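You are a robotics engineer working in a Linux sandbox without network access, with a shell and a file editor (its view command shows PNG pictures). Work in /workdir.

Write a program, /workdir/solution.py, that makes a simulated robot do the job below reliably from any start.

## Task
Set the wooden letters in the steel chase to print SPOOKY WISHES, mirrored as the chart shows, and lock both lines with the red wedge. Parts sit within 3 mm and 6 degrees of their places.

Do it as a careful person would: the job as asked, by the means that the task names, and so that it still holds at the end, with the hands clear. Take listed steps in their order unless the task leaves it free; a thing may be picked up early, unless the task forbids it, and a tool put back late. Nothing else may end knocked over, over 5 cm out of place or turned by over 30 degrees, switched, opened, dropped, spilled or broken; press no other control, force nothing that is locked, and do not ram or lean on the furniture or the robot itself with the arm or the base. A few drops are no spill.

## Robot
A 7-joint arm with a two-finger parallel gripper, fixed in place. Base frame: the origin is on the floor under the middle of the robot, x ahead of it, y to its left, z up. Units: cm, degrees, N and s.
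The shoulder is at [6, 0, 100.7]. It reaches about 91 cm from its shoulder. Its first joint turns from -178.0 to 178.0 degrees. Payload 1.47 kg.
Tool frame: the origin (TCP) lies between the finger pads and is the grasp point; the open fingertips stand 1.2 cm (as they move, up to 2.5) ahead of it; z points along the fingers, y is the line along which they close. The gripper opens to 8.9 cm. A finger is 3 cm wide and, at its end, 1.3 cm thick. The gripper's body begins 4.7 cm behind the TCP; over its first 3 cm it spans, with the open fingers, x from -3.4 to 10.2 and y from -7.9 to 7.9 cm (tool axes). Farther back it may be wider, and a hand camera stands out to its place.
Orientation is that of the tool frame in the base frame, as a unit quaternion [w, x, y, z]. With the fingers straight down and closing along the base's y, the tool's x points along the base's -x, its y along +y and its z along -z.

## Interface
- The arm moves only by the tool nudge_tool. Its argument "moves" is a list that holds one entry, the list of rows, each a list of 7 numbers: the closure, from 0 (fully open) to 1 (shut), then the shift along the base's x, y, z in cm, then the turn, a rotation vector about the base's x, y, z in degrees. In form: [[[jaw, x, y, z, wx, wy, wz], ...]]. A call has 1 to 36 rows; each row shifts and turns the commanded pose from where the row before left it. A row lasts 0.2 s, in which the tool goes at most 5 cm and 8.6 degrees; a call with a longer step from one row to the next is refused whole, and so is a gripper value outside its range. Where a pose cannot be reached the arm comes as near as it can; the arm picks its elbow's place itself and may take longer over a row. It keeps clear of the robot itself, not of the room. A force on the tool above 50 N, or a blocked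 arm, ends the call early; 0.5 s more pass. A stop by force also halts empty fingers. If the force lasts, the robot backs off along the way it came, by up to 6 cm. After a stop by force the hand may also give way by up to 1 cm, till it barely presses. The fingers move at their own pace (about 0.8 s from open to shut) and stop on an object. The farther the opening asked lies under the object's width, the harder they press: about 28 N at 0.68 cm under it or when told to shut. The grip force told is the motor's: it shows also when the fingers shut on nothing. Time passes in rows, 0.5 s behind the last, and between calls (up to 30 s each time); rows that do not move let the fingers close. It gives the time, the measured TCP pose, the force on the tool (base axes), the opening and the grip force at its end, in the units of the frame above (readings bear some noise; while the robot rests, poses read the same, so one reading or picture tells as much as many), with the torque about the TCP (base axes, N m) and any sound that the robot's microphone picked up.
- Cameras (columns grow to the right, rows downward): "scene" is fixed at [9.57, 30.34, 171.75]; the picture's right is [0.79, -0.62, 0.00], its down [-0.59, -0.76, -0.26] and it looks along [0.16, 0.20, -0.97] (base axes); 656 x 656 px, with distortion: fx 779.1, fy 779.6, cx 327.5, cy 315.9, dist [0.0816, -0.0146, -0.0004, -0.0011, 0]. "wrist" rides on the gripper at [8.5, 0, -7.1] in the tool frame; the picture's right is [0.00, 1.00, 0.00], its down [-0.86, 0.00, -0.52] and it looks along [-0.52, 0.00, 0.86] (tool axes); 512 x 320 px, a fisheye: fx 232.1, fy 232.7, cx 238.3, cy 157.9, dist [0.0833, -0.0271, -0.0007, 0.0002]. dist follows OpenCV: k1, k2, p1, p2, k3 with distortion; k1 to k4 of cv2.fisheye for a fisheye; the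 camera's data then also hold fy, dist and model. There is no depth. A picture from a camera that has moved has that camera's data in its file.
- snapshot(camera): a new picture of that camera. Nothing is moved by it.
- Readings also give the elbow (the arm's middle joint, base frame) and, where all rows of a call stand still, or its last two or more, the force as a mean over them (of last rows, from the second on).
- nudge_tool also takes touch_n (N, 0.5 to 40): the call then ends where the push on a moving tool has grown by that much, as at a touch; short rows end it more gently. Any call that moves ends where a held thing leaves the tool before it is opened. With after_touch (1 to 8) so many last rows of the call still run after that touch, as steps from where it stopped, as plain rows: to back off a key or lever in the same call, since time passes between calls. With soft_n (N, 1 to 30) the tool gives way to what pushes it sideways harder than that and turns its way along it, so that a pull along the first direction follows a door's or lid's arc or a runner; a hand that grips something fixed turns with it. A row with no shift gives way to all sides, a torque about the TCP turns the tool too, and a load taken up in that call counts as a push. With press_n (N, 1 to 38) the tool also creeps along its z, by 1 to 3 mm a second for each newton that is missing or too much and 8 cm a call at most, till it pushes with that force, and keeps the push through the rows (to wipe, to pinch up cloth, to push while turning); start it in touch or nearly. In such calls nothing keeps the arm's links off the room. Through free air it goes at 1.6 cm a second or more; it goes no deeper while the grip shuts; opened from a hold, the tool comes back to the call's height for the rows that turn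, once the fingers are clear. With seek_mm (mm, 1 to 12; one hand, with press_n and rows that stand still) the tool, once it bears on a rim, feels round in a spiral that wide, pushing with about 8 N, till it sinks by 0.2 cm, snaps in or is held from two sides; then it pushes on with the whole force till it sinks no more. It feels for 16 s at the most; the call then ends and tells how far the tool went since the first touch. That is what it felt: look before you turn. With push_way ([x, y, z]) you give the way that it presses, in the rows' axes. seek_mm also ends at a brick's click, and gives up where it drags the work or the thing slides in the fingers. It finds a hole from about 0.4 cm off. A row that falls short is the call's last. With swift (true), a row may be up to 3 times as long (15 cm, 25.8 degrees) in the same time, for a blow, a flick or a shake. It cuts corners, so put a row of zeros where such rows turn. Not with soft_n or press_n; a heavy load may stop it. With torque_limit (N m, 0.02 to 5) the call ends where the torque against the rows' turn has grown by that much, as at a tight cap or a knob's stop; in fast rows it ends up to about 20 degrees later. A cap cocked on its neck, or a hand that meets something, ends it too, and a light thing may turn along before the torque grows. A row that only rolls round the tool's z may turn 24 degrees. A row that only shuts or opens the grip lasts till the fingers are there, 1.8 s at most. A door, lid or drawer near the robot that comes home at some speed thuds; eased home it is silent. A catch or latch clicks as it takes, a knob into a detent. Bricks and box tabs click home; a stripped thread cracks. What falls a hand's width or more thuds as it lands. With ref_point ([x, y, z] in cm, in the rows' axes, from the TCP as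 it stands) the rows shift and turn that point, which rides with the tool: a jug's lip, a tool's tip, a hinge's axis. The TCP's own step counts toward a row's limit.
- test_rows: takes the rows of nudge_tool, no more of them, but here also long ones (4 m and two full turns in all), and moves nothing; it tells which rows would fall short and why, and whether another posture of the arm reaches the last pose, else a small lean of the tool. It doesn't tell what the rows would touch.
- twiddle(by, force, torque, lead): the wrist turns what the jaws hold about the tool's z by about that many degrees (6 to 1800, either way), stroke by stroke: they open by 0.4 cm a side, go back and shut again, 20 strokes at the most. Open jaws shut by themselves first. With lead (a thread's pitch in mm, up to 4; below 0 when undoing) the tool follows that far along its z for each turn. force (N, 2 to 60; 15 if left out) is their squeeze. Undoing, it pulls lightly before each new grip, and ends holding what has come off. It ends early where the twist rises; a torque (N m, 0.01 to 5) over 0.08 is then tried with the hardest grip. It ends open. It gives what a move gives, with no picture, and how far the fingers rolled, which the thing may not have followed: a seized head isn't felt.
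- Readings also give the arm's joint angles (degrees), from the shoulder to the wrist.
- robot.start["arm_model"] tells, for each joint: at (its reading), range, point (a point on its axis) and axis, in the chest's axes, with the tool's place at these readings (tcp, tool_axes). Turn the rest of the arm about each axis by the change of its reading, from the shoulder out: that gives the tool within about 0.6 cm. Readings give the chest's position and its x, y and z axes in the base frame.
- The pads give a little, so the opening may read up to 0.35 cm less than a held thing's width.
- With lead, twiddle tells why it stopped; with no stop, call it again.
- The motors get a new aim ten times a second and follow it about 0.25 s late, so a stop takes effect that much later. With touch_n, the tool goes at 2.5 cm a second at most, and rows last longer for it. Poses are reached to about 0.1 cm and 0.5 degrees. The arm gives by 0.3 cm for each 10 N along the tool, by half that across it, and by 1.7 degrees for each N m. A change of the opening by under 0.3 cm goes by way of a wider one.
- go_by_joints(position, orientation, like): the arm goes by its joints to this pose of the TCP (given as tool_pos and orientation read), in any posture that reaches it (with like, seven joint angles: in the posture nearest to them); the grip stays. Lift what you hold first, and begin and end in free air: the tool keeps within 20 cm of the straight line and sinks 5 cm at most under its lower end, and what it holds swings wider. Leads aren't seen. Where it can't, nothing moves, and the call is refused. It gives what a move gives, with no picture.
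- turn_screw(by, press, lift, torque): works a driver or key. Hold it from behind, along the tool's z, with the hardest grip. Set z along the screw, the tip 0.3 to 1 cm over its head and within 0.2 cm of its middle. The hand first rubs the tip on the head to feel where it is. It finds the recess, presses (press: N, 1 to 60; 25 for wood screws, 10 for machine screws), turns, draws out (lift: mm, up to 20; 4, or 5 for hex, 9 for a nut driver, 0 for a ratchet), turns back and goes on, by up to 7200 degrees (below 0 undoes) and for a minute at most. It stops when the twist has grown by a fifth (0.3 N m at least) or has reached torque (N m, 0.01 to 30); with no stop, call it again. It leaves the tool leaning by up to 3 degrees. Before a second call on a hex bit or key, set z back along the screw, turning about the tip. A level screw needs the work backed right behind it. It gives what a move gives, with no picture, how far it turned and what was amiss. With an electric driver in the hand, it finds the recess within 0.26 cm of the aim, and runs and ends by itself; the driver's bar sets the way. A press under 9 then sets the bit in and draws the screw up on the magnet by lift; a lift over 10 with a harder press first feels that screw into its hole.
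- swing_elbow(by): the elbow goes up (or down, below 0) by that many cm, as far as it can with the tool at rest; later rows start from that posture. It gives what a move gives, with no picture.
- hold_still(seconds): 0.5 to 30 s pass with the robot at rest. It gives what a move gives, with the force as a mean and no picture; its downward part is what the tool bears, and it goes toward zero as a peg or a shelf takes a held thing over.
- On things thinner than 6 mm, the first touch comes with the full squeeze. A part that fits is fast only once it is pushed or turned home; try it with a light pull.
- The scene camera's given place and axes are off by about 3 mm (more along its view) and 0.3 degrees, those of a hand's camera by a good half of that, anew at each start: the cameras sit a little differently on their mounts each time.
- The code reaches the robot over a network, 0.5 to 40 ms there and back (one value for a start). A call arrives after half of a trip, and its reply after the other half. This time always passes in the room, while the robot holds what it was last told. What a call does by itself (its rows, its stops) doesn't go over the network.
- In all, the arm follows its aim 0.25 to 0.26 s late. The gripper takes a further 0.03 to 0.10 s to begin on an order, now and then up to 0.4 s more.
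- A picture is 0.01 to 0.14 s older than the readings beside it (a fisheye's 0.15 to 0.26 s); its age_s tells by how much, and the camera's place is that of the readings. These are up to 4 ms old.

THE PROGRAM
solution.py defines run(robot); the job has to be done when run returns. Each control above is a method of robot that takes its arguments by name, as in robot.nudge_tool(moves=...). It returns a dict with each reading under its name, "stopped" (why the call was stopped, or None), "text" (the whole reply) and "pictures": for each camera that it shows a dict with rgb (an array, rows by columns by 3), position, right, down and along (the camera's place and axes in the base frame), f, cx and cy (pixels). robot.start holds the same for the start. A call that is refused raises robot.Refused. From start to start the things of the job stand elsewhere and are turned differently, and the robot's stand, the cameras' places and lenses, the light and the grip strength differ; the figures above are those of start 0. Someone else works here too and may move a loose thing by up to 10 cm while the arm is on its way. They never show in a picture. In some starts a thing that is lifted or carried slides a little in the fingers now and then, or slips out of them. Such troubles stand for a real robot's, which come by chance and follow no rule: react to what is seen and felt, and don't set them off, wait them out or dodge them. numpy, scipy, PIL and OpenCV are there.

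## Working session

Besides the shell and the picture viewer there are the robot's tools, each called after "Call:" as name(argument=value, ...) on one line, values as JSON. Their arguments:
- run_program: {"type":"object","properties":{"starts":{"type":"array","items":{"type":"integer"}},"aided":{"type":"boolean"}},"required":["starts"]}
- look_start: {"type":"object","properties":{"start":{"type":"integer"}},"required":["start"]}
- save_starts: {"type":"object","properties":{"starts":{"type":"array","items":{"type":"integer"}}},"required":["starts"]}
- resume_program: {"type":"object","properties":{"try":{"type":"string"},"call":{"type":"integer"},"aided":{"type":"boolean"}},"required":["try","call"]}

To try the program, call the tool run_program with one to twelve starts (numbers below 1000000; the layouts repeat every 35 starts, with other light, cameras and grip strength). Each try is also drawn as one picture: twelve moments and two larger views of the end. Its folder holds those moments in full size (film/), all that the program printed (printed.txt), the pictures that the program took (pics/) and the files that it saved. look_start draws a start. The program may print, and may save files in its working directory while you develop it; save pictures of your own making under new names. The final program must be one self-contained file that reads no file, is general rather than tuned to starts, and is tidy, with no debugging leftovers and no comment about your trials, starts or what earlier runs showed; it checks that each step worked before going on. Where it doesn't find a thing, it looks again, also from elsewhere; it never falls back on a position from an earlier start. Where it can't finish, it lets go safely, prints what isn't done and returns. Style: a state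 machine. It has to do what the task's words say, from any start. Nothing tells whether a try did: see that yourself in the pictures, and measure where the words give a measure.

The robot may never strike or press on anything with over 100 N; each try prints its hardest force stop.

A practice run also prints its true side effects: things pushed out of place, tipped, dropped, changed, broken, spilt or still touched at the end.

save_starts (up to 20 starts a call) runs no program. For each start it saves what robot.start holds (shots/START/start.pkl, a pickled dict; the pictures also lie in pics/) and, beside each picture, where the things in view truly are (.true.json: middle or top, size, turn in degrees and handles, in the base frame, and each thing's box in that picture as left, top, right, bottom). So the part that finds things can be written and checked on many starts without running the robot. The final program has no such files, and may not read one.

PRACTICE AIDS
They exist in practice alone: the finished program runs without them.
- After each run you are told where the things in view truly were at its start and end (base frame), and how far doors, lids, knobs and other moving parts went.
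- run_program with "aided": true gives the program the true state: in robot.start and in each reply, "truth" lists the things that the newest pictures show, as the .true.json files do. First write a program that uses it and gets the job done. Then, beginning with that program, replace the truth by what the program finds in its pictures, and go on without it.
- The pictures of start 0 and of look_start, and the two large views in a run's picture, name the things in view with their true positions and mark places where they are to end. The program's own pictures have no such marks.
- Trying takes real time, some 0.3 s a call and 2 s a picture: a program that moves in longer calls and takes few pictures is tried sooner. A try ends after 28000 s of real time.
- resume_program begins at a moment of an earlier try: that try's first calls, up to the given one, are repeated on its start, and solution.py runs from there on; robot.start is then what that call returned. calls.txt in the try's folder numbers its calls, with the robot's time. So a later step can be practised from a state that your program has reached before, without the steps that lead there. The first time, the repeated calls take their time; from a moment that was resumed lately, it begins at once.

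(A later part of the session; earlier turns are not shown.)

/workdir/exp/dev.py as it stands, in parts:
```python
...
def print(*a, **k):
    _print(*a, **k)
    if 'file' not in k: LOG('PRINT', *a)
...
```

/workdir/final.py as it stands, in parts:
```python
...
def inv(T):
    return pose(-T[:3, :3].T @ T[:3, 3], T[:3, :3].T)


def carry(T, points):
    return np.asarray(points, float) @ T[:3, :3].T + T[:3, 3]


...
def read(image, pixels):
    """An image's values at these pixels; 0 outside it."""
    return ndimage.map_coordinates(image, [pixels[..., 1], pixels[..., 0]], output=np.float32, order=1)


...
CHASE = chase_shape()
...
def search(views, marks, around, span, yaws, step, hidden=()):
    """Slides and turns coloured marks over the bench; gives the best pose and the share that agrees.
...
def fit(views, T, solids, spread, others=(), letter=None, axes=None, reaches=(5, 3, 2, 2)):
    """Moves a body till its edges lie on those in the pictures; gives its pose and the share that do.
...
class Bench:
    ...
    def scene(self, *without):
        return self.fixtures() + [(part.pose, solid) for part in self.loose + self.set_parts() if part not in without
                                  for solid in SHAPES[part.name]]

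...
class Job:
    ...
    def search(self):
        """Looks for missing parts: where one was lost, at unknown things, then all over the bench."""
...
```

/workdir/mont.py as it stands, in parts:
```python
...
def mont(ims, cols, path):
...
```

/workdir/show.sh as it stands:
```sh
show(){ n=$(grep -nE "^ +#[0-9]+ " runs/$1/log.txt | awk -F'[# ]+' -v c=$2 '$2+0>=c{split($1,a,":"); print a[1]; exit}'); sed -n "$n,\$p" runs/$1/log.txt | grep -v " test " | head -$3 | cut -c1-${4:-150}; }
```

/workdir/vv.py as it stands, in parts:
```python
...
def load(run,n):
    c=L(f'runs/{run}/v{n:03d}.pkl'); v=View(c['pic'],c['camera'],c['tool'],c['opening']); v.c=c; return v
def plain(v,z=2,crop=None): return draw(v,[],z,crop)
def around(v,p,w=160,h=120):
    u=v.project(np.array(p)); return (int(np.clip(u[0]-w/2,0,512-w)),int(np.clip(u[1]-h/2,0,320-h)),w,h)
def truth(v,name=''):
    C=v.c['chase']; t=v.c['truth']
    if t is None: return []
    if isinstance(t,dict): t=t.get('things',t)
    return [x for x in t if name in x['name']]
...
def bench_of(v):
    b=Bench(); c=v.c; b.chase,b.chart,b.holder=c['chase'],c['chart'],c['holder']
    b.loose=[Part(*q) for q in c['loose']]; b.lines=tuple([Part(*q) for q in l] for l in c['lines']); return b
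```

Call:
run_program(starts=[175,176,177,179,180,190,192,195,197,200,205,207], aided=true)

```text
start 175: the program ran to its end; ended at 671 s after 454 calls; force stops 0; side effects: none; picture: runs/031_start175/film.png
truly, at the start (base frame, cm): letter s block middle [32.0, 42.9, 76.2], turned 135.0 degrees; letter p block middle [39.2, 52.6, 76.2], turned 106.0 degrees; letter o block middle [37.9, 64.2, 76.2], turned -40.0 degrees; letter o block middle [37.2, 40.9, 76.2], turned -156.0 degrees; letter k block middle [36.4, 56.6, 76.2], turned 55.0 degrees; letter y block middle [21.0, 52.9, 76.2], turned 39.0 degrees; letter w block middle [53.0, 49.0, 76.2], turned 176.0 degrees; letter i block middle [35.3, 68.5, 76.2], turned 122.0 degrees; letter s block middle [22.5, 58.1, 76.2], turned 51.0 degrees; letter h block middle [28.0, 56.5, 76.2], turned 158.0 degrees; letter e block middle [32.7, 61.2, 76.2], turned 66.0 degrees; letter s block middle [30.0, 49.5, 76.2], turned 74.0 degrees; locking wedge middle [44.2, 48.1, 77.0], turned 93.0 degrees
truly, at the end (base frame, cm): letter s block middle [21.7, 64.0, 76.7], turned -45.0 degrees; letter p block middle [20.4, 65.3, 76.7], turned -45.0 degrees; letter o block middle [19.0, 66.8, 76.7], turned -45.0 degrees; letter o block middle [17.5, 68.3, 76.7], turned 135.0 degrees; letter k block middle [15.9, 69.9, 76.7], turned -45.0 degrees; letter y block middle [14.4, 71.4, 76.7], turned -45.0 degrees; letter w block middle [18.0, 61.2, 76.7], turned -45.0 degrees; letter i block middle [16.4, 62.7, 76.7], turned 135.0 degrees; letter s block middle [15.3, 63.8, 76.7], turned -45.0 degrees; letter h block middle [13.8, 65.3, 76.7], turned 135.0 degrees; letter e block middle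 [12.3, 66.8, 76.7], turned -45.0 degrees; letter s block middle [11.0, 68.1, 76.7], turned -45.0 degrees; locking wedge middle [11.5, 71.1, 77.5], turned 135.0 degrees; type chart middle [20.8, 79.5, 83.1], turned -34.0 degrees; pen pot middle [48.4, 67.5, 79.9], turned 135.0 degrees; swing lid middle [49.1, 88.0, 88.7], turned to 0.0 degrees (shut 0.0, open 80.0)
truly, parts that move: desk lamp switch slides from 0 (shut) to 2 (open) mm: -0 at the start, -0 to -0 on the way, -0 at the end; swing lid turns from 0 (shut) to 80 (open) degrees: 0 at the start, 0 to 0 on the way, 0 at the end
bring: the arm was stopped on its way
SPOOKY WISHES is set and locked.
time 671 calls 454 views 69

start 176: the program ran to its end; ended at 494 s after 352 calls; force stops 0; side effects: none; picture: runs/031_start176/film.png
truly, at the start (base frame, cm): letter s block middle [66.2, 36.9, 76.2], turned -122.0 degrees; letter p block middle [40.5, 42.7, 76.2], turned -87.0 degrees; letter o block middle [50.9, 48.8, 76.2], turned 150.0 degrees; letter o block middle [57.6, 46.9, 76.2], turned 147.0 degrees; letter k block middle [46.8, 32.3, 76.2], turned -120.0 degrees; letter y block middle [46.7, 60.6, 76.2], turned -7.0 degrees; letter w block middle [44.9, 53.0, 76.2], turned 3.0 degrees; letter i block middle [44.4, 37.9, 76.2], turned 174.0 degrees; letter s block middle [55.7, 54.9, 76.2], turned 50.0 degrees; letter h block middle [47.0, 44.1, 76.2], turned 8.0 degrees; letter e block middle [50.8, 37.3, 76.2], turned 40.0 degrees; letter s block middle [62.6, 48.6, 76.2], turned 51.0 degrees; locking wedge middle [57.4, 40.9, 77.0], turned -50.0 degrees; type chart middle [30.3, 74.7, 83.1], turned -39.0 degrees
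truly, at the end (base frame, cm): letter s block middle [35.9, 57.0, 76.7], turned -45.0 degrees; letter p block middle [34.6, 58.3, 76.7], turned -45.0 degrees; letter o block middle [33.2, 59.8, 76.7], turned -45.0 degrees; letter o block middle [31.6, 61.2, 76.7], turned 135.0 degrees; letter k block middle [30.1, 62.7, 76.7], turned -45.0 degrees; letter y block middle [28.5, 64.2, 76.7], turned -45.0 degrees; letter w block middle [32.1, 54.1, 76.7], turned -45.0 degrees; letter i block middle [30.5, 55.6, 76.7], turned -45.0 degrees; letter s block middle [29.5, 56.8, 76.7], turned -45.0 degrees; letter h block middle [28.0, 58.2, 76.7], turned 135.0 degrees; letter e block middle [26.5, 59.7, 76.7], turned -45.0 degrees; letter s block middle [25.1, 61.0, 76.7], turned -45.0 degrees; locking wedge middle [25.5, 64.0, 77.5], turned 135.0 degrees; type chart middle [30.3, 74.7, 83.1], turned -39.0 degrees; pen pot middle [62.6, 60.5, 79.9], turned 135.0 degrees; swing lid middle [63.2, 81.0, 88.7], turned to 0.0 degrees (shut 0.0, open 80.0)
truly, parts that move: desk lamp switch slides from 0 (shut) to 2 (open) mm: -0 at the start, -0 to -0 on the way, -0 at the end; swing lid turns from 0 (shut) to 80 (open) degrees: 0 at the start, 0 to 0 on the way, 0 at the end
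approach: P is not where it was seen
SPOOKY WISHES is set and locked.
time 494 calls 352 views 55

start 177: the program ran to its end; ended at 532 s after 360 calls; force stops 0; side effects: none; picture: runs/031_start177/film.png
truly, at the start (base frame, cm): letter s block middle [47.8, 33.7, 76.2], turned -12.0 degrees; letter p block middle [49.2, 63.3, 76.2], turned -38.0 degrees; letter o block middle [43.7, 55.0, 76.2], turned 166.0 degrees; letter o block middle [60.9, 47.4, 76.2], turned 54.0 degrees; letter k block middle [41.3, 45.0, 76.2], turned 68.0 degrees; letter y block middle [51.2, 38.5, 76.2], turned 143.0 degrees; letter w block middle [46.0, 42.3, 76.2], turned -53.0 degrees; letter i block middle [37.3, 61.0, 76.2], turned -52.0 degrees; letter s block middle [38.9, 53.0, 76.2], turned -127.0 degrees; letter h block middle [35.0, 50.6, 76.2], turned -99.0 degrees; letter e block middle [54.6, 48.4, 76.2], turned 156.0 degrees; letter s block middle [54.9, 42.6, 76.2], turned -37.0 degrees; locking wedge middle [55.5, 36.4, 77.4], turned -45.0 degrees; pen pot middle [59.0, 64.0, 79.9], turned 135.0 degrees
truly, at the end (base frame, cm): letter s block middle [21.6, 64.6, 76.7], turned -45.0 degrees; letter p block middle [31.1, 61.9, 76.7], turned -45.0 degrees; letter o block middle [29.6, 63.2, 76.7], turned -45.0 degrees; letter o block middle [28.1, 64.8, 76.7], turned 135.0 degrees; letter k block middle [26.6, 66.3, 76.7], turned -45.0 degrees; letter y block middle [25.0, 67.8, 76.7], turned -45.0 degrees; letter w block middle [28.5, 57.6, 76.7], turned -45.0 degrees; letter i block middle [27.0, 59.2, 76.7], turned 135.0 degrees; letter s block middle [25.9, 60.3, 76.7], turned -45.0 degrees; letter h block middle [24.5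, 61.8, 76.7], turned -45.0 degrees; letter e block middle [22.9, 63.2, 76.7], turned -45.0 degrees; letter s block middle [32.4, 60.5, 76.7], turned -45.0 degrees; locking wedge middle [22.0, 67.5, 77.5], turned 135.0 degrees; type chart middle [35.6, 74.2, 83.1], turned -42.0 degrees; pen pot middle [59.0, 64.0, 79.9], turned 135.0 degrees; mounted word stamp middle [49.3, 89.4, 76.1], turned 177.0 degrees
truly, parts that move: desk lamp switch slides from 0 (shut) to 2 (open) mm: -0 at the start, -0 to -0 on the way, -0 at the end
SPOOKY WISHES is set and locked.
time 532 calls 360 views 56

start 179: the program ran to its end; ended at 562 s after 388 calls; force stops 0; side effects: none; picture: runs/031_start179/film.png
truly, at the start (base frame, cm): letter s block middle [59.2, 40.7, 76.2], turned -114.0 degrees; letter p block middle [45.9, 66.0, 76.2], turned 166.0 degrees; letter o block middle [41.4, 51.4, 76.2], turned 144.0 degrees; letter o block middle [45.4, 44.2, 76.2], turned -44.0 degrees; letter k block middle [57.1, 47.2, 76.2], turned 129.0 degrees; letter y block middle [36.2, 53.4, 76.2], turned 75.0 degrees; letter w block middle [51.4, 33.6, 76.2], turned -92.0 degrees; letter i block middle [49.9, 46.9, 76.2], turned -120.0 degrees; letter s block middle [29.6, 52.0, 76.2], turned 115.0 degrees; letter h block middle [40.9, 58.8, 76.2], turned 148.0 degrees; letter e block middle [33.7, 48.8, 76.2], turned -168.0 degrees; letter s block middle [34.6, 62.0, 76.2], turned 175.0 degrees; locking wedge middle [41.2, 39.4, 77.0], turned -106.0 degrees
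truly, at the end (base frame, cm): letter s block middle [18.0, 68.1, 76.7], turned -45.0 degrees; letter p block middle [27.5, 65.4, 76.7], turned -45.0 degrees; letter o block middle [26.1, 66.8, 76.7], turned 135.0 degrees; letter o block middle [24.6, 68.3, 76.7], turned 135.0 degrees; letter k block middle [23.0, 69.8, 76.7], turned -46.0 degrees; letter y block middle [21.5, 71.3, 76.7], turned -45.0 degrees; letter w block middle [25.0, 61.1, 76.7], turned -45.0 degrees; letter i block middle [23.5, 62.7, 76.7], turned -45.0 degrees; letter s block middle [28.8, 64.1, 76.7], turned -45.0 degrees; letter h block middle [20.9, 65.3, 76.7], turned -45.0 degrees; letter e block middle [19.4, 66.8, 76.7], turned -45.0 degrees; letter s block middle [22.4, 63.8, 76.7], turned -45.0 degrees; locking wedge middle [18.5, 71.0, 77.5], turned 135.0 degrees; type chart middle [33.5, 78.8, 83.1], turned -50.0 degrees; pen pot middle [55.5, 67.5, 79.9], turned 135.0 degrees; mounted word stamp middle [45.8, 93.0, 76.1], turned 177.0 degrees
truly, parts that move: desk lamp switch slides from 0 (shut) to 2 (open) mm: -0 at the start, -0 to -0 on the way, -0 at the end
SPOOKY WISHES is set and locked.
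time 562 calls 388 views 60

start 180: the program ran to its end; ended at 565 s after 382 calls; force stops 0; side effects: none; picture: runs/031_start180/film.png
truly, at the start (base frame, cm): letter s block middle [34.6, 65.0, 76.2], turned 17.0 degrees; letter p block middle [18.8, 48.1, 76.2], turned 61.0 degrees; letter o block middle [15.4, 51.8, 76.2], turned 69.0 degrees; letter o block middle [48.9, 44.9, 76.2], turned -108.0 degrees; letter k block middle [41.5, 46.5, 76.2], turned -118.0 degrees; letter y block middle [25.5, 62.1, 76.2], turned 112.0 degrees; letter w block middle [35.6, 29.5, 76.2], turned -157.0 degrees; letter i block middle [50.4, 39.5, 76.2], turned -123.0 degrees; letter s block middle [32.9, 35.0, 76.2], turned -173.0 degrees; letter h block middle [33.4, 55.6, 76.2], turned 176.0 degrees; letter e block middle [42.7, 32.2, 76.2], turned -54.0 degrees; letter s block middle [26.7, 50.8, 76.2], turned -95.0 degrees; locking wedge middle [35.1, 42.2, 77.0], turned -146.0 degrees
truly, at the end (base frame, cm): letter s block middle [7.5, 64.6, 76.7], turned -45.0 degrees; letter p block middle [16.9, 61.8, 76.7], turned -45.0 degrees; letter o block middle [15.4, 63.2, 76.7], turned 135.0 degrees; letter o block middle [14.0, 64.7, 76.7], turned -45.0 degrees; letter k block middle [12.5, 66.3, 76.7], turned -45.0 degrees; letter y block middle [10.9, 67.8, 76.7], turned -45.0 degrees; letter w block middle [14.4, 57.6, 76.7], turned -45.0 degrees; letter i block middle [12.8, 59.2, 76.7], turned -45.0 degrees; letter s block middle [18.2, 60.5, 76.7], turned -45.0 degrees; letter h block middle [10.3, 61.8, 76.7], turned 135.0 degrees; letter e block middle [8.8, 63.3, 76.7], turned -45.0 degrees; letter s block middle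 [11.7, 60.3, 76.7], turned -45.0 degrees; locking wedge middle [7.8, 67.5, 77.5], turned -45.0 degrees; type chart middle [12.1, 77.8, 83.1], turned -44.0 degrees; pen pot middle [44.9, 64.0, 79.9], turned 135.0 degrees; swing lid middle [45.5, 84.5, 88.7], turned to 0.0 degrees (shut 0.0, open 80.0)
truly, parts that move: desk lamp switch slides from 0 (shut) to 2 (open) mm: -0 at the start, -0 to -0 on the way, -0 at the end; swing lid turns from 0 (shut) to 80 (open) degrees: 0 at the start, 0 to 0 on the way, 0 at the end
SPOOKY WISHES is set and locked.
time 565 calls 382 views 57

start 190: the program ran to its end; ended at 706 s after 458 calls; force stops 0; side effects: none; picture: runs/031_start190/film.png
truly, at the start (base frame, cm): letter s block middle [47.8, 38.7, 76.2], turned 92.0 degrees; letter p block middle [31.0, 43.2, 76.2], turned -128.0 degrees; letter o block middle [38.7, 47.9, 76.2], turned 168.0 degrees; letter o block middle [31.2, 29.9, 76.2], turned 174.0 degrees; letter k block middle [27.4, 34.8, 76.2], turned 60.0 degrees; letter y block middle [23.8, 54.1, 76.2], turned 162.0 degrees; letter w block middle [25.2, 45.4, 76.2], turned 19.0 degrees; letter i block middle [31.0, 55.5, 76.2], turned 161.0 degrees; letter s block middle [18.5, 46.6, 76.2], turned 88.0 degrees; letter h block middle [28.2, 58.9, 76.2], turned -55.0 degrees; letter e block middle [21.6, 38.4, 76.2], turned 43.0 degrees; letter s block middle [39.1, 33.4, 76.2], turned 21.0 degrees; locking wedge middle [36.3, 39.6, 77.0], turned 94.0 degrees; pen pot middle [44.9, 56.9, 79.9], turned 135.0 degrees; desk lamp middle [63.9, 56.2, 97.8], turned 135.0 degrees; desk lamp switch middle [55.5, 54.4, 77.2], slid to -0.0 (shut 0.0, open 0.2)
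truly, at the end (base frame, cm): letter s block middle [7.5, 57.5, 76.7], turned -46.0 degrees; letter p block middle [16.9, 54.8, 76.7], turned -45.0 degrees; letter o block middle [15.4, 56.2, 76.7], turned 135.0 degrees; letter o block middle [14.0, 57.7, 76.7], turned -45.0 degrees; letter k block middle [12.4, 59.2, 76.7], turned -45.0 degrees; letter y block middle [10.9, 60.7, 76.7], turned -46.0 degrees; letter w block middle [14.4, 50.5, 76.7], turned -45.0 degrees; letter i block middle [12.9, 52.1, 76.7], turned 135.0 degrees; letter s block middle [11.7, 53.2, 76.7], turned -45.0 degrees; letter h block middle [10.3, 54.7, 76.7], turned 135.0 degrees; letter e block middle [8.8, 56.2, 76.7], turned -45.0 degrees; letter s block middle [18.2, 53.4, 76.7], turned -45.0 degrees; locking wedge middle [7.9, 60.5, 77.5], turned 135.0 degrees; type chart middle [14.1, 68.3, 83.1], turned -45.0 degrees; pen pot middle [44.9, 56.9, 79.9], turned 135.0 degrees; swing lid middle [45.5, 77.4, 88.7], turned to 0.0 degrees (shut 0.0, open 80.0)
truly, parts that move: desk lamp switch slides from 0 (shut) to 2 (open) mm: -0 at the start, -0 to -0 on the way, -0 at the end; swing lid turns from 0 (shut) to 80 (open) degrees: 0 at the start, 0 to 0 on the way, 0 at the end
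SPOOKY WISHES is set and locked.
time 706 calls 458 views 67

start 192: the program ran to its end; ended at 483 s after 349 calls; force stops 0; side effects: none; picture: runs/031_start192/film.png
truly, at the start (base frame, cm): letter s block middle [20.6, 47.8, 76.2], turned -23.0 degrees; letter p block middle [9.2, 53.2, 76.2], turned -20.0 degrees; letter o block middle [33.4, 44.0, 76.2], turned 179.0 degrees; letter o block middle [31.2, 54.6, 76.2], turned -125.0 degrees; letter k block middle [26.9, 58.8, 76.2], turned 101.0 degrees; letter y block middle [29.6, 29.6, 76.2], turned 146.0 degrees; letter w block middle [26.5, 44.8, 76.2], turned 13.0 degrees; letter i block middle [41.5, 43.8, 76.2], turned 171.0 degrees; letter s block middle [18.2, 54.8, 76.2], turned -16.0 degrees; letter h block middle [24.4, 54.2, 76.2], turned -133.0 degrees; letter e block middle [39.2, 49.9, 76.2], turned 122.0 degrees; letter s block middle [13.5, 48.1, 76.2], turned -157.0 degrees; locking wedge middle [20.0, 39.2, 77.0], turned 40.0 degrees; pen pot middle [37.8, 64.0, 79.9], turned 135.0 degrees
truly, at the end (base frame, cm): letter s block middle [11.2, 60.5, 76.7], turned -45.0 degrees; letter p block middle [9.8, 61.8, 76.7], turned -45.0 degrees; letter o block middle [6.9, 64.8, 76.7], turned 135.0 degrees; letter o block middle [8.4, 63.3, 76.7], turned -45.0 degrees; letter k block middle [5.3, 66.3, 76.7], turned -45.0 degrees; letter y block middle [3.9, 67.8, 76.7], turned -45.0 degrees; letter w block middle [7.4, 57.7, 76.7], turned -45.0 degrees; letter i block middle [5.8, 59.2, 76.7], turned 135.0 degrees; letter s block middle [4.7, 60.3, 76.7], turned -45.0 degrees; letter h block middle [3.2, 61.8, 76.7], turned -45.0 degrees; letter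 e block middle [1.8, 63.3, 76.7], turned -45.0 degrees; letter s block middle [0.4, 64.6, 76.7], turned -45.0 degrees; locking wedge middle [0.8, 67.5, 77.5], turned 135.0 degrees; type chart middle [14.3, 76.3, 83.1], turned -31.0 degrees; pen pot middle [37.8, 64.0, 79.9], turned 135.0 degrees; swing lid middle [38.5, 84.5, 88.7], turned to 0.0 degrees (shut 0.0, open 80.0)
truly, parts that move: desk lamp switch slides from 0 (shut) to 2 (open) mm: -0 at the start, -0 to -0 on the way, -0 at the end; swing lid turns from 0 (shut) to 80 (open) degrees: 0 at the start, 0 to 0 on the way, 0 at the end
SPOOKY WISHES is set and locked.
time 483 calls 349 views 57

start 195: the program ran to its end; ended at 958 s after 641 calls; force stops 0; side effects: none; picture: runs/031_start195/film.png
truly, at the start (base frame, cm): letter s block middle [53.3, 38.4, 76.2], turned 118.0 degrees; letter p block middle [32.9, 36.4, 76.2], turned -86.0 degrees; letter o block middle [42.1, 52.0, 76.2], turned 138.0 degrees; letter o block middle [27.3, 63.4, 76.2], turned 155.0 degrees; letter k block middle [42.0, 36.5, 76.2], turned 38.0 degrees; letter y block middle [35.9, 58.3, 76.2], turned -173.0 degrees; letter w block middle [37.4, 47.1, 76.2], turned -31.0 degrees; letter i block middle [49.0, 47.3, 76.2], turned 1.0 degrees; letter s block middle [38.7, 40.9, 76.2], turned 16.0 degrees; letter h block middle [43.5, 44.2, 76.2], turned -27.0 degrees; letter e block middle [27.8, 49.7, 76.2], turned -90.0 degrees; letter s block middle [20.6, 49.0, 76.2], turned 106.0 degrees; locking wedge middle [41.3, 23.0, 75.8], turned 81.0 degrees
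truly, at the end (base frame, cm): letter s block middle [11.0, 61.1, 76.7], turned -45.0 degrees; letter p block middle [20.4, 58.3, 76.7], turned -45.0 degrees; letter o block middle [17.5, 61.2, 76.7], turned 135.0 degrees; letter o block middle [19.0, 59.7, 76.7], turned 135.0 degrees; letter k block middle [16.0, 62.8, 76.7], turned -45.0 degrees; letter y block middle [14.4, 64.4, 76.7], turned -45.0 degrees; letter w block middle [17.9, 54.1, 76.7], turned -45.0 degrees; letter i block middle [16.4, 55.6, 76.7], turned 135.0 degrees; letter s block middle [21.8, 57.0, 76.7], turned -45.0 degrees; letter h block middle [13.8, 58.2, 76.7], turned -45.0 degrees; letter e block middle [12.4, 59.7, 76.7], turned -45.0 degrees; letter s block middle [15.3, 56.7, 76.7], turned -45.0 degrees; locking wedge middle [11.4, 63.9, 77.5], turned -45.0 degrees; type chart middle [15.0, 76.0, 83.1], turned -25.0 degrees; pen pot middle [48.4, 60.5, 79.9], turned 135.0 degrees; swing lid middle [49.1, 81.0, 88.7], turned to 0.0 degrees (shut 0.0, open 80.0)
truly, parts that move: desk lamp switch slides from 0 (shut) to 2 (open) mm: -0 at the start, -0 to -0 on the way, -0 at the end; swing lid turns from 0 (shut) to 80 (open) degrees: 0 at the start, 0 to 0 on the way, 0 at the end
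check: not seen in place: P
check: not seen in place: P
grasp: the arm was stopped on its way
SPOOKY WISHES is set and locked.
time 958 calls 641 views 106

start 197: the program ran to its end; ended at 594 s after 809 calls; force stops 0; side effects: none; picture: runs/031_start197/film.png
truly, at the start (base frame, cm): letter s block middle [49.7, 51.3, 76.2], turned -167.0 degrees; letter p block middle [25.3, 57.9, 76.2], turned -159.0 degrees; letter o block middle [36.8, 69.3, 76.2], turned 25.0 degrees; letter o block middle [32.4, 41.2, 76.2], turned -29.0 degrees; letter k block middle [28.0, 48.7, 76.2], turned 100.0 degrees; letter y block middle [30.3, 71.5, 76.2], turned 154.0 degrees; letter w block middle [32.7, 54.1, 76.2], turned 70.0 degrees; letter i block middle [23.7, 51.4, 76.2], turned -101.0 degrees; letter s block middle [31.8, 60.9, 76.2], turned 138.0 degrees; letter h block middle [15.2, 58.2, 76.2], turned 105.0 degrees; letter e block middle [23.8, 67.8, 76.2], turned 69.0 degrees; letter s block middle [37.3, 45.3, 76.2], turned 156.0 degrees; locking wedge middle [41.4, 43.5, 77.4], turned -45.0 degrees
truly, at the end (base frame, cm): letter s block middle [7.5, 71.6, 76.7], turned -45.0 degrees; letter p block middle [16.9, 68.9, 76.7], turned -45.0 degrees; letter o block middle [15.5, 70.3, 76.7], turned 135.0 degrees; letter o block middle [14.0, 71.8, 76.7], turned 135.0 degrees; letter k block middle [12.4, 73.4, 76.7], turned -45.0 degrees; letter y block middle [10.9, 74.8, 76.7], turned -45.0 degrees; letter w block middle [14.4, 64.7, 76.7], turned -45.0 degrees; letter i block middle [12.9, 66.2, 76.7], turned -45.0 degrees; letter s block middle [11.7, 67.3, 76.7], turned -45.0 degrees; letter h block middle [10.3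, 68.8, 76.7], turned 135.0 degrees; letter e block middle [8.8, 70.3, 76.7], turned -45.0 degrees; letter s block middle [18.2, 67.6, 76.7], turned -45.0 degrees; locking wedge middle [7.9, 74.5, 77.5], turned -45.0 degrees; type chart middle [10.2, 86.3, 83.1], turned -20.0 degrees; pen pot middle [44.9, 71.1, 79.9], turned 135.0 degrees; swing lid middle [45.5, 91.6, 88.7], turned to 0.0 degrees (shut 0.0, open 80.0)
truly, parts that move: desk lamp switch slides from 0 (shut) to 2 (open) mm: -0 at the start, -0 to -0 on the way, -0 at the end; swing lid turns from 0 (shut) to 80 (open) degrees: 0 at the start, 0 to 0 on the way, 0 at the end
bring: the arm was stopped on its way
approach: the arm was stopped on its way
grasp: the arm was stopped on its way
SPOOKY WISHES is set and locked.
time 594 calls 809 views 65

start 200: the program ran to its end; ended at 618 s after 402 calls; force stops 0; side effects: none; picture: runs/031_start200/film.png
truly, at the start (base frame, cm): letter s block middle [43.7, 45.3, 76.2], turned 21.0 degrees; letter p block middle [36.8, 63.2, 76.2], turned 172.0 degrees; letter o block middle [36.1, 55.6, 76.2], turned -21.0 degrees; letter o block middle [40.2, 51.3, 76.2], turned -8.0 degrees; letter k block middle [40.2, 34.6, 76.2], turned -159.0 degrees; letter y block middle [51.0, 48.1, 76.2], turned -61.0 degrees; letter w block middle [38.1, 40.7, 76.2], turned -28.0 degrees; letter i block middle [43.7, 30.0, 76.2], turned 65.0 degrees; letter s block middle [40.5, 60.1, 76.2], turned -172.0 degrees; letter h block middle [47.1, 58.4, 76.2], turned 147.0 degrees; letter e block middle [36.4, 47.0, 76.2], turned -73.0 degrees; letter s block middle [28.5, 54.5, 76.2], turned 115.0 degrees; locking wedge middle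 [45.6, 40.5, 77.0], turned -38.0 degrees
truly, at the end (base frame, cm): letter s block middle [25.3, 60.5, 76.7], turned -45.0 degrees; letter p block middle [24.0, 61.9, 76.7], turned -45.0 degrees; letter o block middle [22.6, 63.3, 76.7], turned 135.0 degrees; letter o block middle [21.1, 64.8, 76.7], turned 135.0 degrees; letter k block middle [19.5, 66.3, 76.7], turned -45.0 degrees; letter y block middle [17.9, 67.8, 76.7], turned -45.0 degrees; letter w block middle [21.5, 57.6, 76.7], turned -45.0 degrees; letter i block middle [19.9, 59.1, 76.7], turned 135.0 degrees; letter s block middle [14.5, 64.5, 76.7], turned -45.0 degrees; letter h block middle [17.4, 61.8, 76.7], turned 135.0 degrees; letter e block middle [15.8, 63.2, 76.7], turned -45.0 degrees; letter s block middle [18.8, 60.3, 76.7], turned -45.0 degrees; locking wedge middle [14.9, 67.5, 77.5], turned 135.0 degrees; type chart middle [23.9, 75.7, 83.1], turned -56.0 degrees; pen pot middle [52.0, 64.0, 79.9], turned 135.0 degrees; eraser middle [56.6, 72.1, 75.6], turned 155.0 degrees
truly, parts that move: desk lamp switch slides from 0 (shut) to 2 (open) mm: -0 at the start, -0 to -0 on the way, -0 at the end
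SPOOKY WISHES is set and locked.
time 618 calls 402 views 60

start 205: the program ran to its end; ended at 608 s after 410 calls; force stops 0; side effects: none; picture: runs/031_start205/film.png
truly, at the start (base frame, cm): letter s block middle [30.8, 38.0, 76.2], turned -84.0 degrees; letter p block middle [18.9, 48.4, 76.2], turned 149.0 degrees; letter o block middle [50.3, 42.9, 76.2], turned 117.0 degrees; letter o block middle [46.7, 28.8, 76.2], turned 43.0 degrees; letter k block middle [39.2, 36.3, 76.2], turned 34.0 degrees; letter y block middle [42.7, 55.6, 76.2], turned 81.0 degrees; letter w block middle [24.6, 44.9, 76.2], turned 165.0 degrees; letter i block middle [35.2, 31.5, 76.2], turned -108.0 degrees; letter s block middle [40.7, 27.8, 76.2], turned -170.0 degrees; letter h block middle [36.4, 53.7, 76.2], turned -59.0 degrees; letter e block middle [28.9, 51.7, 76.2], turned 106.0 degrees; letter s block middle [56.1, 39.5, 76.2], turned 36.0 degrees; locking wedge middle [33.8, 43.4, 77.0], turned -100.0 degrees
truly, at the end (base frame, cm): letter s block middle [21.7, 56.9, 76.7], turned -45.0 degrees; letter p block middle [20.4, 58.3, 76.7], turned -45.0 degrees; letter o block middle [19.0, 59.8, 76.7], turned 135.0 degrees; letter o block middle [17.5, 61.2, 76.7], turned 135.0 degrees; letter k block middle [16.0, 62.8, 76.7], turned -45.0 degrees; letter y block middle [14.4, 64.3, 76.7], turned -45.0 degrees; letter w block middle [18.0, 54.1, 76.7], turned -45.0 degrees; letter i block middle [16.4, 55.6, 76.7], turned -45.0 degrees; letter s block middle [15.3, 56.7, 76.7], turned -45.0 degrees; letter h block middle [13.8, 58.2, 76.7], turned 135.0 degrees; letter e block middle [12.3, 59.7, 76.7], turned -45.0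 degrees; letter s block middle [10.9, 61.1, 76.7], turned -45.0 degrees; locking wedge middle [11.3, 63.9, 77.5], turned -45.0 degrees; type chart middle [23.7, 71.0, 83.1], turned -50.0 degrees; pen pot middle [48.4, 60.5, 79.9], turned 135.0 degrees; swing lid middle [49.1, 81.0, 88.7], turned to 0.0 degrees (shut 0.0, open 80.0)
truly, parts that move: desk lamp switch slides from 0 (shut) to 2 (open) mm: -0 at the start, -0 to -0 on the way, -0 at the end; swing lid turns from 0 (shut) to 80 (open) degrees: 0 at the start, 0 to 0 on the way, 0 at the end
grasp: the arm was stopped on its way
SPOOKY WISHES is set and locked.
time 608 calls 410 views 65

start 207: the program ran to its end; ended at 563 s after 360 calls; force stops 0; side effects: none; picture: runs/031_start207/film.png
truly, at the start (base frame, cm): letter s block middle [80.4, 9.3, 76.2], turned -175.0 degrees; letter p block middle [61.4, 15.0, 76.2], turned -107.0 degrees; letter o block middle [64.2, 8.1, 76.2], turned -156.0 degrees; letter o block middle [75.1, -15.3, 76.2], turned -131.0 degrees; letter k block middle [61.0, -6.5, 76.2], turned 85.0 degrees; letter y block middle [77.8, -4.0, 76.2], turned 34.0 degrees; letter w block middle [72.6, -8.1, 76.2], turned 19.0 degrees; letter i block middle [69.8, -17.5, 76.2], turned -134.0 degrees; letter s block middle [63.5, 2.9, 76.2], turned 83.0 degrees; letter h block middle [70.2, -1.0, 76.2], turned 93.0 degrees; letter e block middle [59.3, 7.9, 76.2], turned 160.0 degrees; letter s block middle [72.7, 8.5, 76.2], turned 125.0 degrees; locking wedge middle [65.0, -13.5, 77.4], turned -90.0 degrees; type chart middle [77.7, 26.4, 83.1], turned -116.0 degrees
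truly, at the end (base frame, cm): letter s block middle [60.9, 30.4, 76.7], turned -90.0 degrees; letter p block middle [65.7, 21.8, 76.7], turned -90.0 degrees; letter o block middle [65.6, 23.8, 76.7], turned -90.0 degrees; letter o block middle [65.6, 25.9, 76.7], turned -90.0 degrees; letter k block middle [65.6, 28.1, 76.7], turned -90.0 degrees; letter y block middle [65.6, 30.3, 76.7], turned -90.0 degrees; letter w block middle [60.9, 20.5, 76.7], turned -90.0 degrees; letter i block middle [61.0, 22.7, 76.7], turned -90.0 degrees; letter s block middle [65.6, 19.9, 76.7], turned -90.0 degrees; letter h block middle [61.0, 26.4, 76.7], turned 90.0 degrees; letter e block middle [60.9, 28.5, 76.7], turned -90.0 degrees; letter s block middle [61.0, 24.3, 76.7], turned -90.0 degrees; locking wedge middle [63.4, 32.2, 77.5], turned -90.0 degrees; type chart middle [77.7, 26.4, 83.1], turned -116.0 degrees; pen pot middle [87.2, 3.2, 79.9], turned 94.0 degrees; swing lid middle [101.9, 17.6, 88.7], turned to 0.0 degrees (shut 0.0, open 80.0)
truly, parts that move: desk lamp switch slides from 0 (shut) to 2 (open) mm: -0 at the start, -0 to -0 on the way, -0 at the end; swing lid turns from 0 (shut) to 80 (open) degrees: 0 at the start, 0 to 0 on the way, 0 at the end
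SPOOKY WISHES is set and locked.
time 563 calls 360 views 56
```

```bash
cd /workdir && rm -rf runs/*/pics; ./lg.sh 031_start195; echo; ./lg.sh 031_start197; echo; python - <<'E'
import glob,re,collections
c=collections.Counter()
for d in sorted(glob.glob('runs/031_*/log.txt')):
    L=open(d).read().split('\n')
    for i,l in enumerate(L):
        if l.startswith('INSERT'):
            n=0
            for x in L[i+1:i+16]:
                if not x.startswith(' '): break
                n+=bool(re.search(r's n\d+ 8 ',x))
            c[n]+=1
print(c)
E
```

```text
031_start195: [wedge] sea[wedge 0.87 err 0.1 t90/90] stu S|0 #62 P [0.96P]|0 i che <<#100 check: not seen in place: P>> rec sea #104 P [0.91P]|10 i che <<#147 check: not seen in place: P>> rec sea[P] sea[P 0.60 err 0.1 t26/27] #220 P x20>mat set clo(-0.02) P|0 O|0 #295 O [0.80O][0.92O]x20 i(2.34) clo(0.08) #337 K [0.95K]x10 i(2.56) clo(0.02) Y|10 W|0 I|45 unw stu #442 S [0.96S f0.003]|0 i(0.11) H|0 E|0 stu S|10 #538 wedge |30>mat set #555 wedge |0 {#566 833s n5  [31.12 -2.9   7.94]  row 5: SLIP; the com} <<#566 grasp: stopped>> rec sea[wedge 0.86 err 0.1 t0/0] #587 wedge |0 i i put set #617 wedge |0 i(0.07) <<#641 DONE>> <<#641 time 958 calls 641 views 106>>

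031_start197: [wedge] sea[wedge 0.85 err 0.1 t0/0] stu #43 S [0.94S f0.001]|0 i(0.09) #63 P [0.97P]|10 {#76 125s n22  [10.01  1.75  8.33]  row 12: SLIP; the co} <<#76 bring: stopped>> rec sea P|10 O|30 O|10 K|20 #539 Y [0.96Y] {#560 267s n27  [12.37 11.34  8.05]   SHORT} <<#560 approach: stopped>> rec sea #569 Y [0.96Y]x20>mat set sea #590 Y [0.97Y]|20 {#601 320s n5  [17.8  -1.21  7.05]  row 5: SLIP; the com} <<#601 grasp: stopped>> rec sea Y|20 W|0 I|0 stu S|0 H|0 #715 E [0.95E]x10 i(2.26) clo(-0.11) stu S|20 #785 wedge |20 i(-0.09) <<#809 DONE>> <<#809 time 594 calls 809 views 65>>

Counter({1: 144, 2: 12, 4: 4, 3: 1})
```

```bash
cd /workdir && . ./show.sh; show 031_start195 70 38 135; echo ...; show 031_start195 587 34 135
```

```text
    #70 108s n6  [27.95 -3.83  6.62] yaw -41.2 tilt 180 F [-0.  0. -0.] op 4.19 J [ 46 -18  40 -26]  
    #71 111s n9 5 [28.03 -3.64  3.69] yaw -41.2 tilt 180 F [ 1. -1. -0.] op 4.19 J [ 42 -24  37 -23]  
    #72 112s n1  [28.   -3.61  3.69] yaw -41.2 tilt 180 F [ 0. -0.  0.] op 2.84 J [ 42 -24  37 -22]  
    #73 114s n5  [27.97 -3.69  6.68] yaw -41.2 tilt 180 F [-1. -0.  0.] op 2.84 J [ 45 -18  40 -26]  
BRING P
    #75 117s n14  [3.15 2.33 6.99] yaw -0.1 tilt 180 F [-0. -1. -1.] op 2.78 J [ 44 -35  59 -37]  
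INSERT P
    #76 view 16 
    #77 118s n2  [3.18 2.32 6.99] yaw -0.1 tilt 180 F [-0. -0. -0.] op 2.78 J [ 44 -35  59 -38]  
    #78 122s n14 8 [3.08 2.46 5.29] yaw 0.2 tilt 180 F [ 0. -1.  1.] op 2.78 J [ 43 -36  57 -37] stopped in row 13: the force on the to
    #79 123s n4  [3.27 2.1  5.64] yaw 0.1 tilt 179 F [-0. -0. -0.] op 2.78 J [ 44 -36  58 -37]  
    #80 125s n8 8 [3.42 2.19 4.11] yaw 0.3 tilt 180 F [-1.  4.  1.] op 2.78 J [ 43 -37  56 -37]  
SLIDE P
    #81 126s n6 4 [3.47 2.12 4.27] yaw 0.4 tilt 180 F [-0.  3.  1.] op 2.78 J [ 43 -37  56 -37] stopped in row 5: the force on the tool
RELEASE P
    #82 128s n1  [3.45 2.01 4.31] yaw -0.2 tilt 180 F [1. 2. 1.] op 3.26 J [ 43 -37  56 -36]  
    #83 129s n7  [3.46 1.97 7.02] yaw -0.2 tilt 180 F [-0.  0. -1.] op 3.21 J [ 44 -34  59 -38]  
CHECK P
    #84 view 17 
    #87 132s n9  [ 9.47  2.29 12.93] yaw 0.1 tilt 158 F [-0. -0. -0.] op 3.21 J [ 61 -16  44 -59]  
    #88 view 18 
    #91 135s n7  [ 6.47  2.43 13.78] yaw 0.1 tilt 172 F [-0. -0. -0.] op 3.21 J [ 52 -24  56 -47]  
    #92 view 19 
    #95 142s n28  [ 8.13  4.57 13.08] yaw -150.2 tilt 155 F [ 0.  0. -0.] op 3.21 J [28  9 64 77]  
    #96 view 20 
    #99 146s n11  [ 8.26 -0.12 13.06] yaw 150.2 tilt 155 F [-0.  0.  0.] op 3.21 J [ 22  22  24 126]  
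    #100 view 21 
PRINT check: not seen in place: P
RECOVER P
CHOOSE 
SEARCH 
    #103 152s n19  [-0.46 -0.23 15.91] yaw -149.9 tilt 158 F [-0.  1. -0.] op 3.21 J [ 18 -32  75 118]  
    #104 view 22 
  loose I[32. 15.]0/0.84 H[30.  9.]0/0.90 S[41. 11.]0/0.86 S[11. -4.]0/0.86 E[15.  2.]0/0.85 W[24.  6.]0/0.88 O[24. 13.]0/0.85 O[ 5. 11
CHOOSE 
  plan P [4.23 2.11 0.5 ] yaw 0.6 tilt 0 | G [-1.    0.    4.03] yaw -0.0 tilt 0.0 op 4.2 | goal [3.75 2.35 0.5 ] yaw 0.0 tilt 0 True c
APPROACH P
    #106 155s n1  [-0.46 -0.23 15.92] yaw -149.9 tilt 158 F [-1.  0. -0.] op 4.16 J [ 18 -32  75 118]  
...
    #587 view 100 
      find_loose wedge 0.86 err 0.1 t0/0 | [31.24 -2.76  0.  ] yaw 92.3 tilt 0 spot [36.64272208154725, 35.74381268977478, 76.400000000
  loose wedge[31. -3.]0/0.00 missing []
CHOOSE 
  plan wedge [31.24 -2.76  0.  ] yaw 92.3 tilt 0 | G [-0.    0.    4.98] yaw -0.0 tilt 0.0 op 5.0 | goal [-6.17  0.    0.5 ] yaw 0.0 ti
APPROACH wedge
    #589 873s n1  [29.28 -6.78 12.86] yaw 60.1 tilt 155 F [0. 1. 1.] op 5.05 J [105 -76  58 -82]  
    #591 879s n28  [31.59 -2.63  7.91] yaw -87.5 tilt 180 F [ 1. -0.  0.] op 5.05 J [ 65 -32  47  26]  
    #592 view 101 
  plan wedge [31.35 -2.74  0.  ] yaw 92.5 tilt 0 | G [-0.    0.    4.98] yaw -0.0 tilt 0.0 op 5.0 | goal [-6.17  0.    0.5 ] yaw 0.0 ti
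GRASP wedge
    #595 882s n6  [31.59 -2.63  7.92] yaw -87.5 tilt 180 F [ 0. -0.  1.] op 5.05 J [ 65 -32  47  26]  
    #596 884s n9 5 [31.39 -2.61  5.02] yaw -87.5 tilt 180 F [-1.  1.  0.] op 5.05 J [ 59 -37  44  29]  
    #597 886s n1  [31.4  -2.59  5.04] yaw -87.5 tilt 180 F [-0.  1.  1.] op 3.6 J [ 60 -37  44  29]  
    #598 887s n5  [31.45 -2.73  7.99] yaw -87.5 tilt 180 F [ 0. -0. -1.] op 3.6 J [ 66 -32  47  26]  
BRING wedge
    #600 891s n18  [-5.93  0.18  8.48] yaw -0.1 tilt 180 F [ 1.  0. -1.] op 3.6 J [ 61 -51  74 -25]  
INSERT wedge
    #601 view 102 
    #602 893s n4  [-6.1   0.06  8.47] yaw 0.0 tilt 180 F [-0. -0.  0.] op 3.6 J [ 61 -51  73 -25]  
    #603 897s n14 8 [-6.04  0.12  6.05] yaw 0.0 tilt 180 F [ 0. -0.  1.] op 3.6 J [ 59 -52  71 -24] stopped in row 14: the force on the
    #604 900s n15 20 [-6.1  -0.    6.09] yaw 0.0 tilt 180 F [ 0. -2.  2.] op 3.6 J [ 58 -52  71 -24] stopped in row 14: the force on th
    #605 902s n7  [-6.1   0.07  8.03] yaw 0.0 tilt 180 F [ 0.  0. -0.] op 3.6 J [ 59 -51  72 -25]  
INSERT wedge
    #606 view 103 
    #607 903s n4  [-6.17  0.02  8.29] yaw -0.1 tilt 180 F [ 0. -0. -0.] op 3.6 J [ 60 -50  72 -25]  
    #608 907s n14 8 [-6.1  -0.07  5.98] yaw -0.1 tilt 180 F [ 0. -1.  4.] op 3.6 J [ 58 -52  70 -24]  
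    #609 909s n11 20 [-6.24  0.05  5.93] yaw -0.2 tilt 180 F [ 3. -5. 17.] op 3.6 J [ 58 -51  70 -24]  
    #610 912s n10  [-6.17 -0.02  8.27] yaw -0.0 tilt 180 F [ 1.  0. -0.] op 3.6 J [ 59 -50  72 -25]  
PUT_ASIDE wedge
  plan wedge [-6.17  0.12  3.12] yaw -0.1 tilt 0 | G [-0.    0.    4.98] yaw -0.0 tilt 0.0 op 3.6 | goal [14.5  0.5 -0. ] yaw -67.1 til
BRING wedge
    #613 916s n16  [14.65  0.5   7.97] yaw -67.2 tilt 180 F [-0. -0. -0.] op 3.6 J [ 58 -39  56  26]  
SET_DOWN wedge
```

```bash
cd /workdir && cat vv.py | cut -c1-200
```

```text
from tv import *
def load(run,n):
    c=L(f'runs/{run}/v{n:03d}.pkl'); v=View(c['pic'],c['camera'],c['tool'],c['opening']); v.c=c; return v
def plain(v,z=2,crop=None): return draw(v,[],z,crop)
def around(v,p,w=160,h=120):
    u=v.project(np.array(p)); return (int(np.clip(u[0]-w/2,0,512-w)),int(np.clip(u[1]-h/2,0,320-h)),w,h)
def truth(v,name=''):
    C=v.c['chase']; t=v.c['truth']
    if t is None: return []
    if isinstance(t,dict): t=t.get('things',t)
    return [x for x in t if name in x['name']]
if __name__=='__main__':
    run=sys.argv[1]; z=float(sys.argv[2]); ns=[int(a) for a in sys.argv[3:]]
    ims=[]
    for n in ns:
        im=plain(load(run,n),z); cv2.putText(im,str(n),(5,20),0,.7,(0,255,255),2); ims.append(im)
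    mont(ims,2 if len(ims)<=6 else 3,'m.png')
def bench_of(v):
    b=Bench(); c=v.c; b.chase,b.chart,b.holder=c['chase'],c['chart'],c['holder']
    b.loose=[Part(*q) for q in c['loose']]; b.lines=tuple([Part(*q) for q in l] for l in c['lines']); return b
```

```bash
cd /workdir && cat > t30.py <<'E'
from vv import *
run=sys.argv[1]
for n in map(int,sys.argv[2:]):
    v=load(run,n); C=v.c['chase']; b=bench_of(v)
    s=' '.join('%s%s t%s'%(x['name'][7],carry(inv(C),x['centre']).round(2),x['tilt']) for x in truth(v,'letter') if abs(carry(inv(C),x['centre'])[:2]).max()<7.5)
    T,share=fit([v],C,CHASE,(0.25,0.25,0,0,0,0.3),[i for i in b.scene() if i[1] not in CHASE])
    print(n,C[:2,3].round(2),'refit',carry(inv(C),T[:3,3])[:2].round(2),'%.2f'%share,s)
E
python t30.py 031_start195 13 14 16 17 18 19 20 21 22 23 24 25 26 27
```

```text
13 [15.75 59.78] refit [ 0.05 -0.04] 0.74 s[5.74 2.4  4.5 ] t1
14 [15.75 59.72] refit [0.14 0.03] 0.83 s[6.12 2.29 1.7 ] t0
16 [15.87 59.64] refit [-0.01  0.  ] 0.87 p[3.86 2.41 4.5 ] t0 s[5.98 2.28 1.7 ] t0
17 [15.86 59.65] refit [ 0.01 -0.02] 0.84 p[4.24 2.18 1.9 ] t9 s[6.08 2.32 1.7 ] t2
18 [15.86 59.63] refit [0.07 0.03] 0.93 p[4.22 2.2  1.9 ] t9 s[6.06 2.34 1.7 ] t2
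19 [15.93 59.6 ] refit [-0.11  0.01] 0.91 p[4.15 2.19 1.9 ] t9 s[5.98 2.33 1.7 ] t2
20 [15.86 59.68] refit [ 0.06 -0.09] 0.88 p[4.25 2.18 1.9 ] t9 s[6.09 2.32 1.7 ] t2
21 [15.84 59.58] refit [-0.01  0.  ] 0.88 p[4.2  2.26 1.9 ] t9 s[6.04 2.4  1.7 ] t2
22 [15.83 59.59] refit [-0.02  0.05] 0.86 p[4.21 2.26 1.9 ] t9 s[6.05 2.4  1.7 ] t2
23 [15.83 59.59] refit [-0.05  0.06] 0.92 p[4.21 2.26 1.9 ] t9 s[6.05 2.4  1.7 ] t2
24 [15.83 59.59] refit [-0.09  0.08] 0.92 p[3.5 2.4 4.3] t9 s[5.98 2.33 1.7 ] t0
25 [15.82 59.71] refit [-0.03 -0.1 ] 0.82 p[4.16 2.17 2.1 ] t27 s[6.07 2.25 1.7 ] t0
26 [15.73 59.66] refit [0.35 0.09] 0.86 p[4.19 2.27 2.1 ] t27 s[6.1  2.35 1.7 ] t0
27 [16.04 59.47] refit [-0.29 -0.04] 0.92 p[3.84 2.19 2.1 ] t27 s[5.75 2.26 1.7 ] t0
```

```bash
cd /workdir && . ./show.sh; show 031_start195 108 22 135; grep "find_loose P" runs/031_start195/log.txt | cut -c1-120; cat > t31.py <<'E'
from vv import *
run=sys.argv[1]; u,w=float(sys.argv[2]),float(sys.argv[3]); ims=[]
for n in map(int,sys.argv[4:]):
    v=load(run,n); im=plain(v,3,around(v,carry(v.c['chase'],[u,w,2]),130,100)); cv2.putText(im,str(n),(5,20),0,.7,(0,255,255),2); ims.append(im)
mont(ims,3,'m.png')
E
python t31.py 031_start195 4.5 2.3 18 20 21 26 28 29
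```

```text
    #108 161s n29  [3.55 2.27 7.4 ] yaw 0.3 tilt 180 F [ 0. -0.  0.] op 4.16 J [ 44 -34  59 -38]  
    #109 view 23 
      read_block 0.91 P [4.34 2.13 0.5 ] yaw -8.4 tilt 0 flip 0.360
  plan P [4.34 2.13 0.5 ] yaw -8.4 tilt 0 | G [-1.01  0.    4.25] yaw -0.0 tilt 10.0 op 4.2 | goal [3.75 2.35 0.5 ] yaw 0.0 tilt 0 True
GRASP P
    #112 165s n8  [3.36 2.31 7.83] yaw -8.2 tilt 170 F [ 0.  0. -1.] op 4.16 J [ 47 -29  47 -34]  
    #113 167s n9 5 [3.48 2.36 4.89] yaw -8.3 tilt 170 F [0. 0. 0.] op 4.16 J [ 45 -31  43 -34]  
    #114 168s n1  [3.43 2.38 4.87] yaw -8.0 tilt 170 F [ 0. -1.  0.] op 2.97 J [ 45 -31  44 -34]  
    #115 170s n5  [3.48 2.37 7.99] yaw -8.3 tilt 170 F [-1.  0.  0.] op 2.68 J [ 47 -29  47 -35]  
BRING P
    #117 172s n7  [2.71 2.49 7.69] yaw 0.2 tilt 170 F [-0.  1. -1.] op 2.68 J [ 48 -30  50 -43]  
INSERT P
    #118 view 24 
    #119 174s n4  [2.81 2.35 7.62] yaw 0.1 tilt 170 F [-0.  1.  0.] op 2.68 J [ 48 -30  50 -43]  
    #120 176s n14 8 [2.6  2.28 5.92] yaw 0.1 tilt 170 F [-0. -1.  1.] op 2.68 J [ 47 -31  48 -42] stopped in row 12: the force on the t
    #121 178s n4  [2.96 2.26 6.5 ] yaw 0.1 tilt 170 F [ 1.  0. -1.] op 2.68 J [ 47 -31  48 -42]  
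    #122 180s n8 8 [2.95 2.2  5.72] yaw -0.1 tilt 170 F [-0.  0. -0.] op 2.62 J [ 47 -31  47 -42] stopped in row 8: the force on the to
    #123 181s n4  [2.66 2.6  6.22] yaw -0.0 tilt 170 F [-0.  0.  0.] op 2.62 J [ 47 -30  48 -42]  
    #124 183s n7 8 [2.62 2.61 6.28] yaw -0.1 tilt 170 F [ 1. -0.  2.] op 2.62 J [ 47 -31  48 -42] stopped in row 4: the force on the to
    #125 184s n4  [2.85 2.4  6.68] yaw -0.0 tilt 170 F [ 0.  0. -1.] op 2.62 J [ 47 -30  48 -42]  
    #126 186s n10 8 [2.9  2.34 5.98] yaw -0.0 tilt 170 F [ 1. -1.  1.] op 2.62 J [ 47 -30  47 -42] stopped in row 7: the force on the t
SLIDE P
      find_loose P 0.60 err 0.1 t26/27 | [4.13 2.71 1.01] yaw 0.7 tilt 26 spot [18.94382138354798, 58.98431380984011, 76
```

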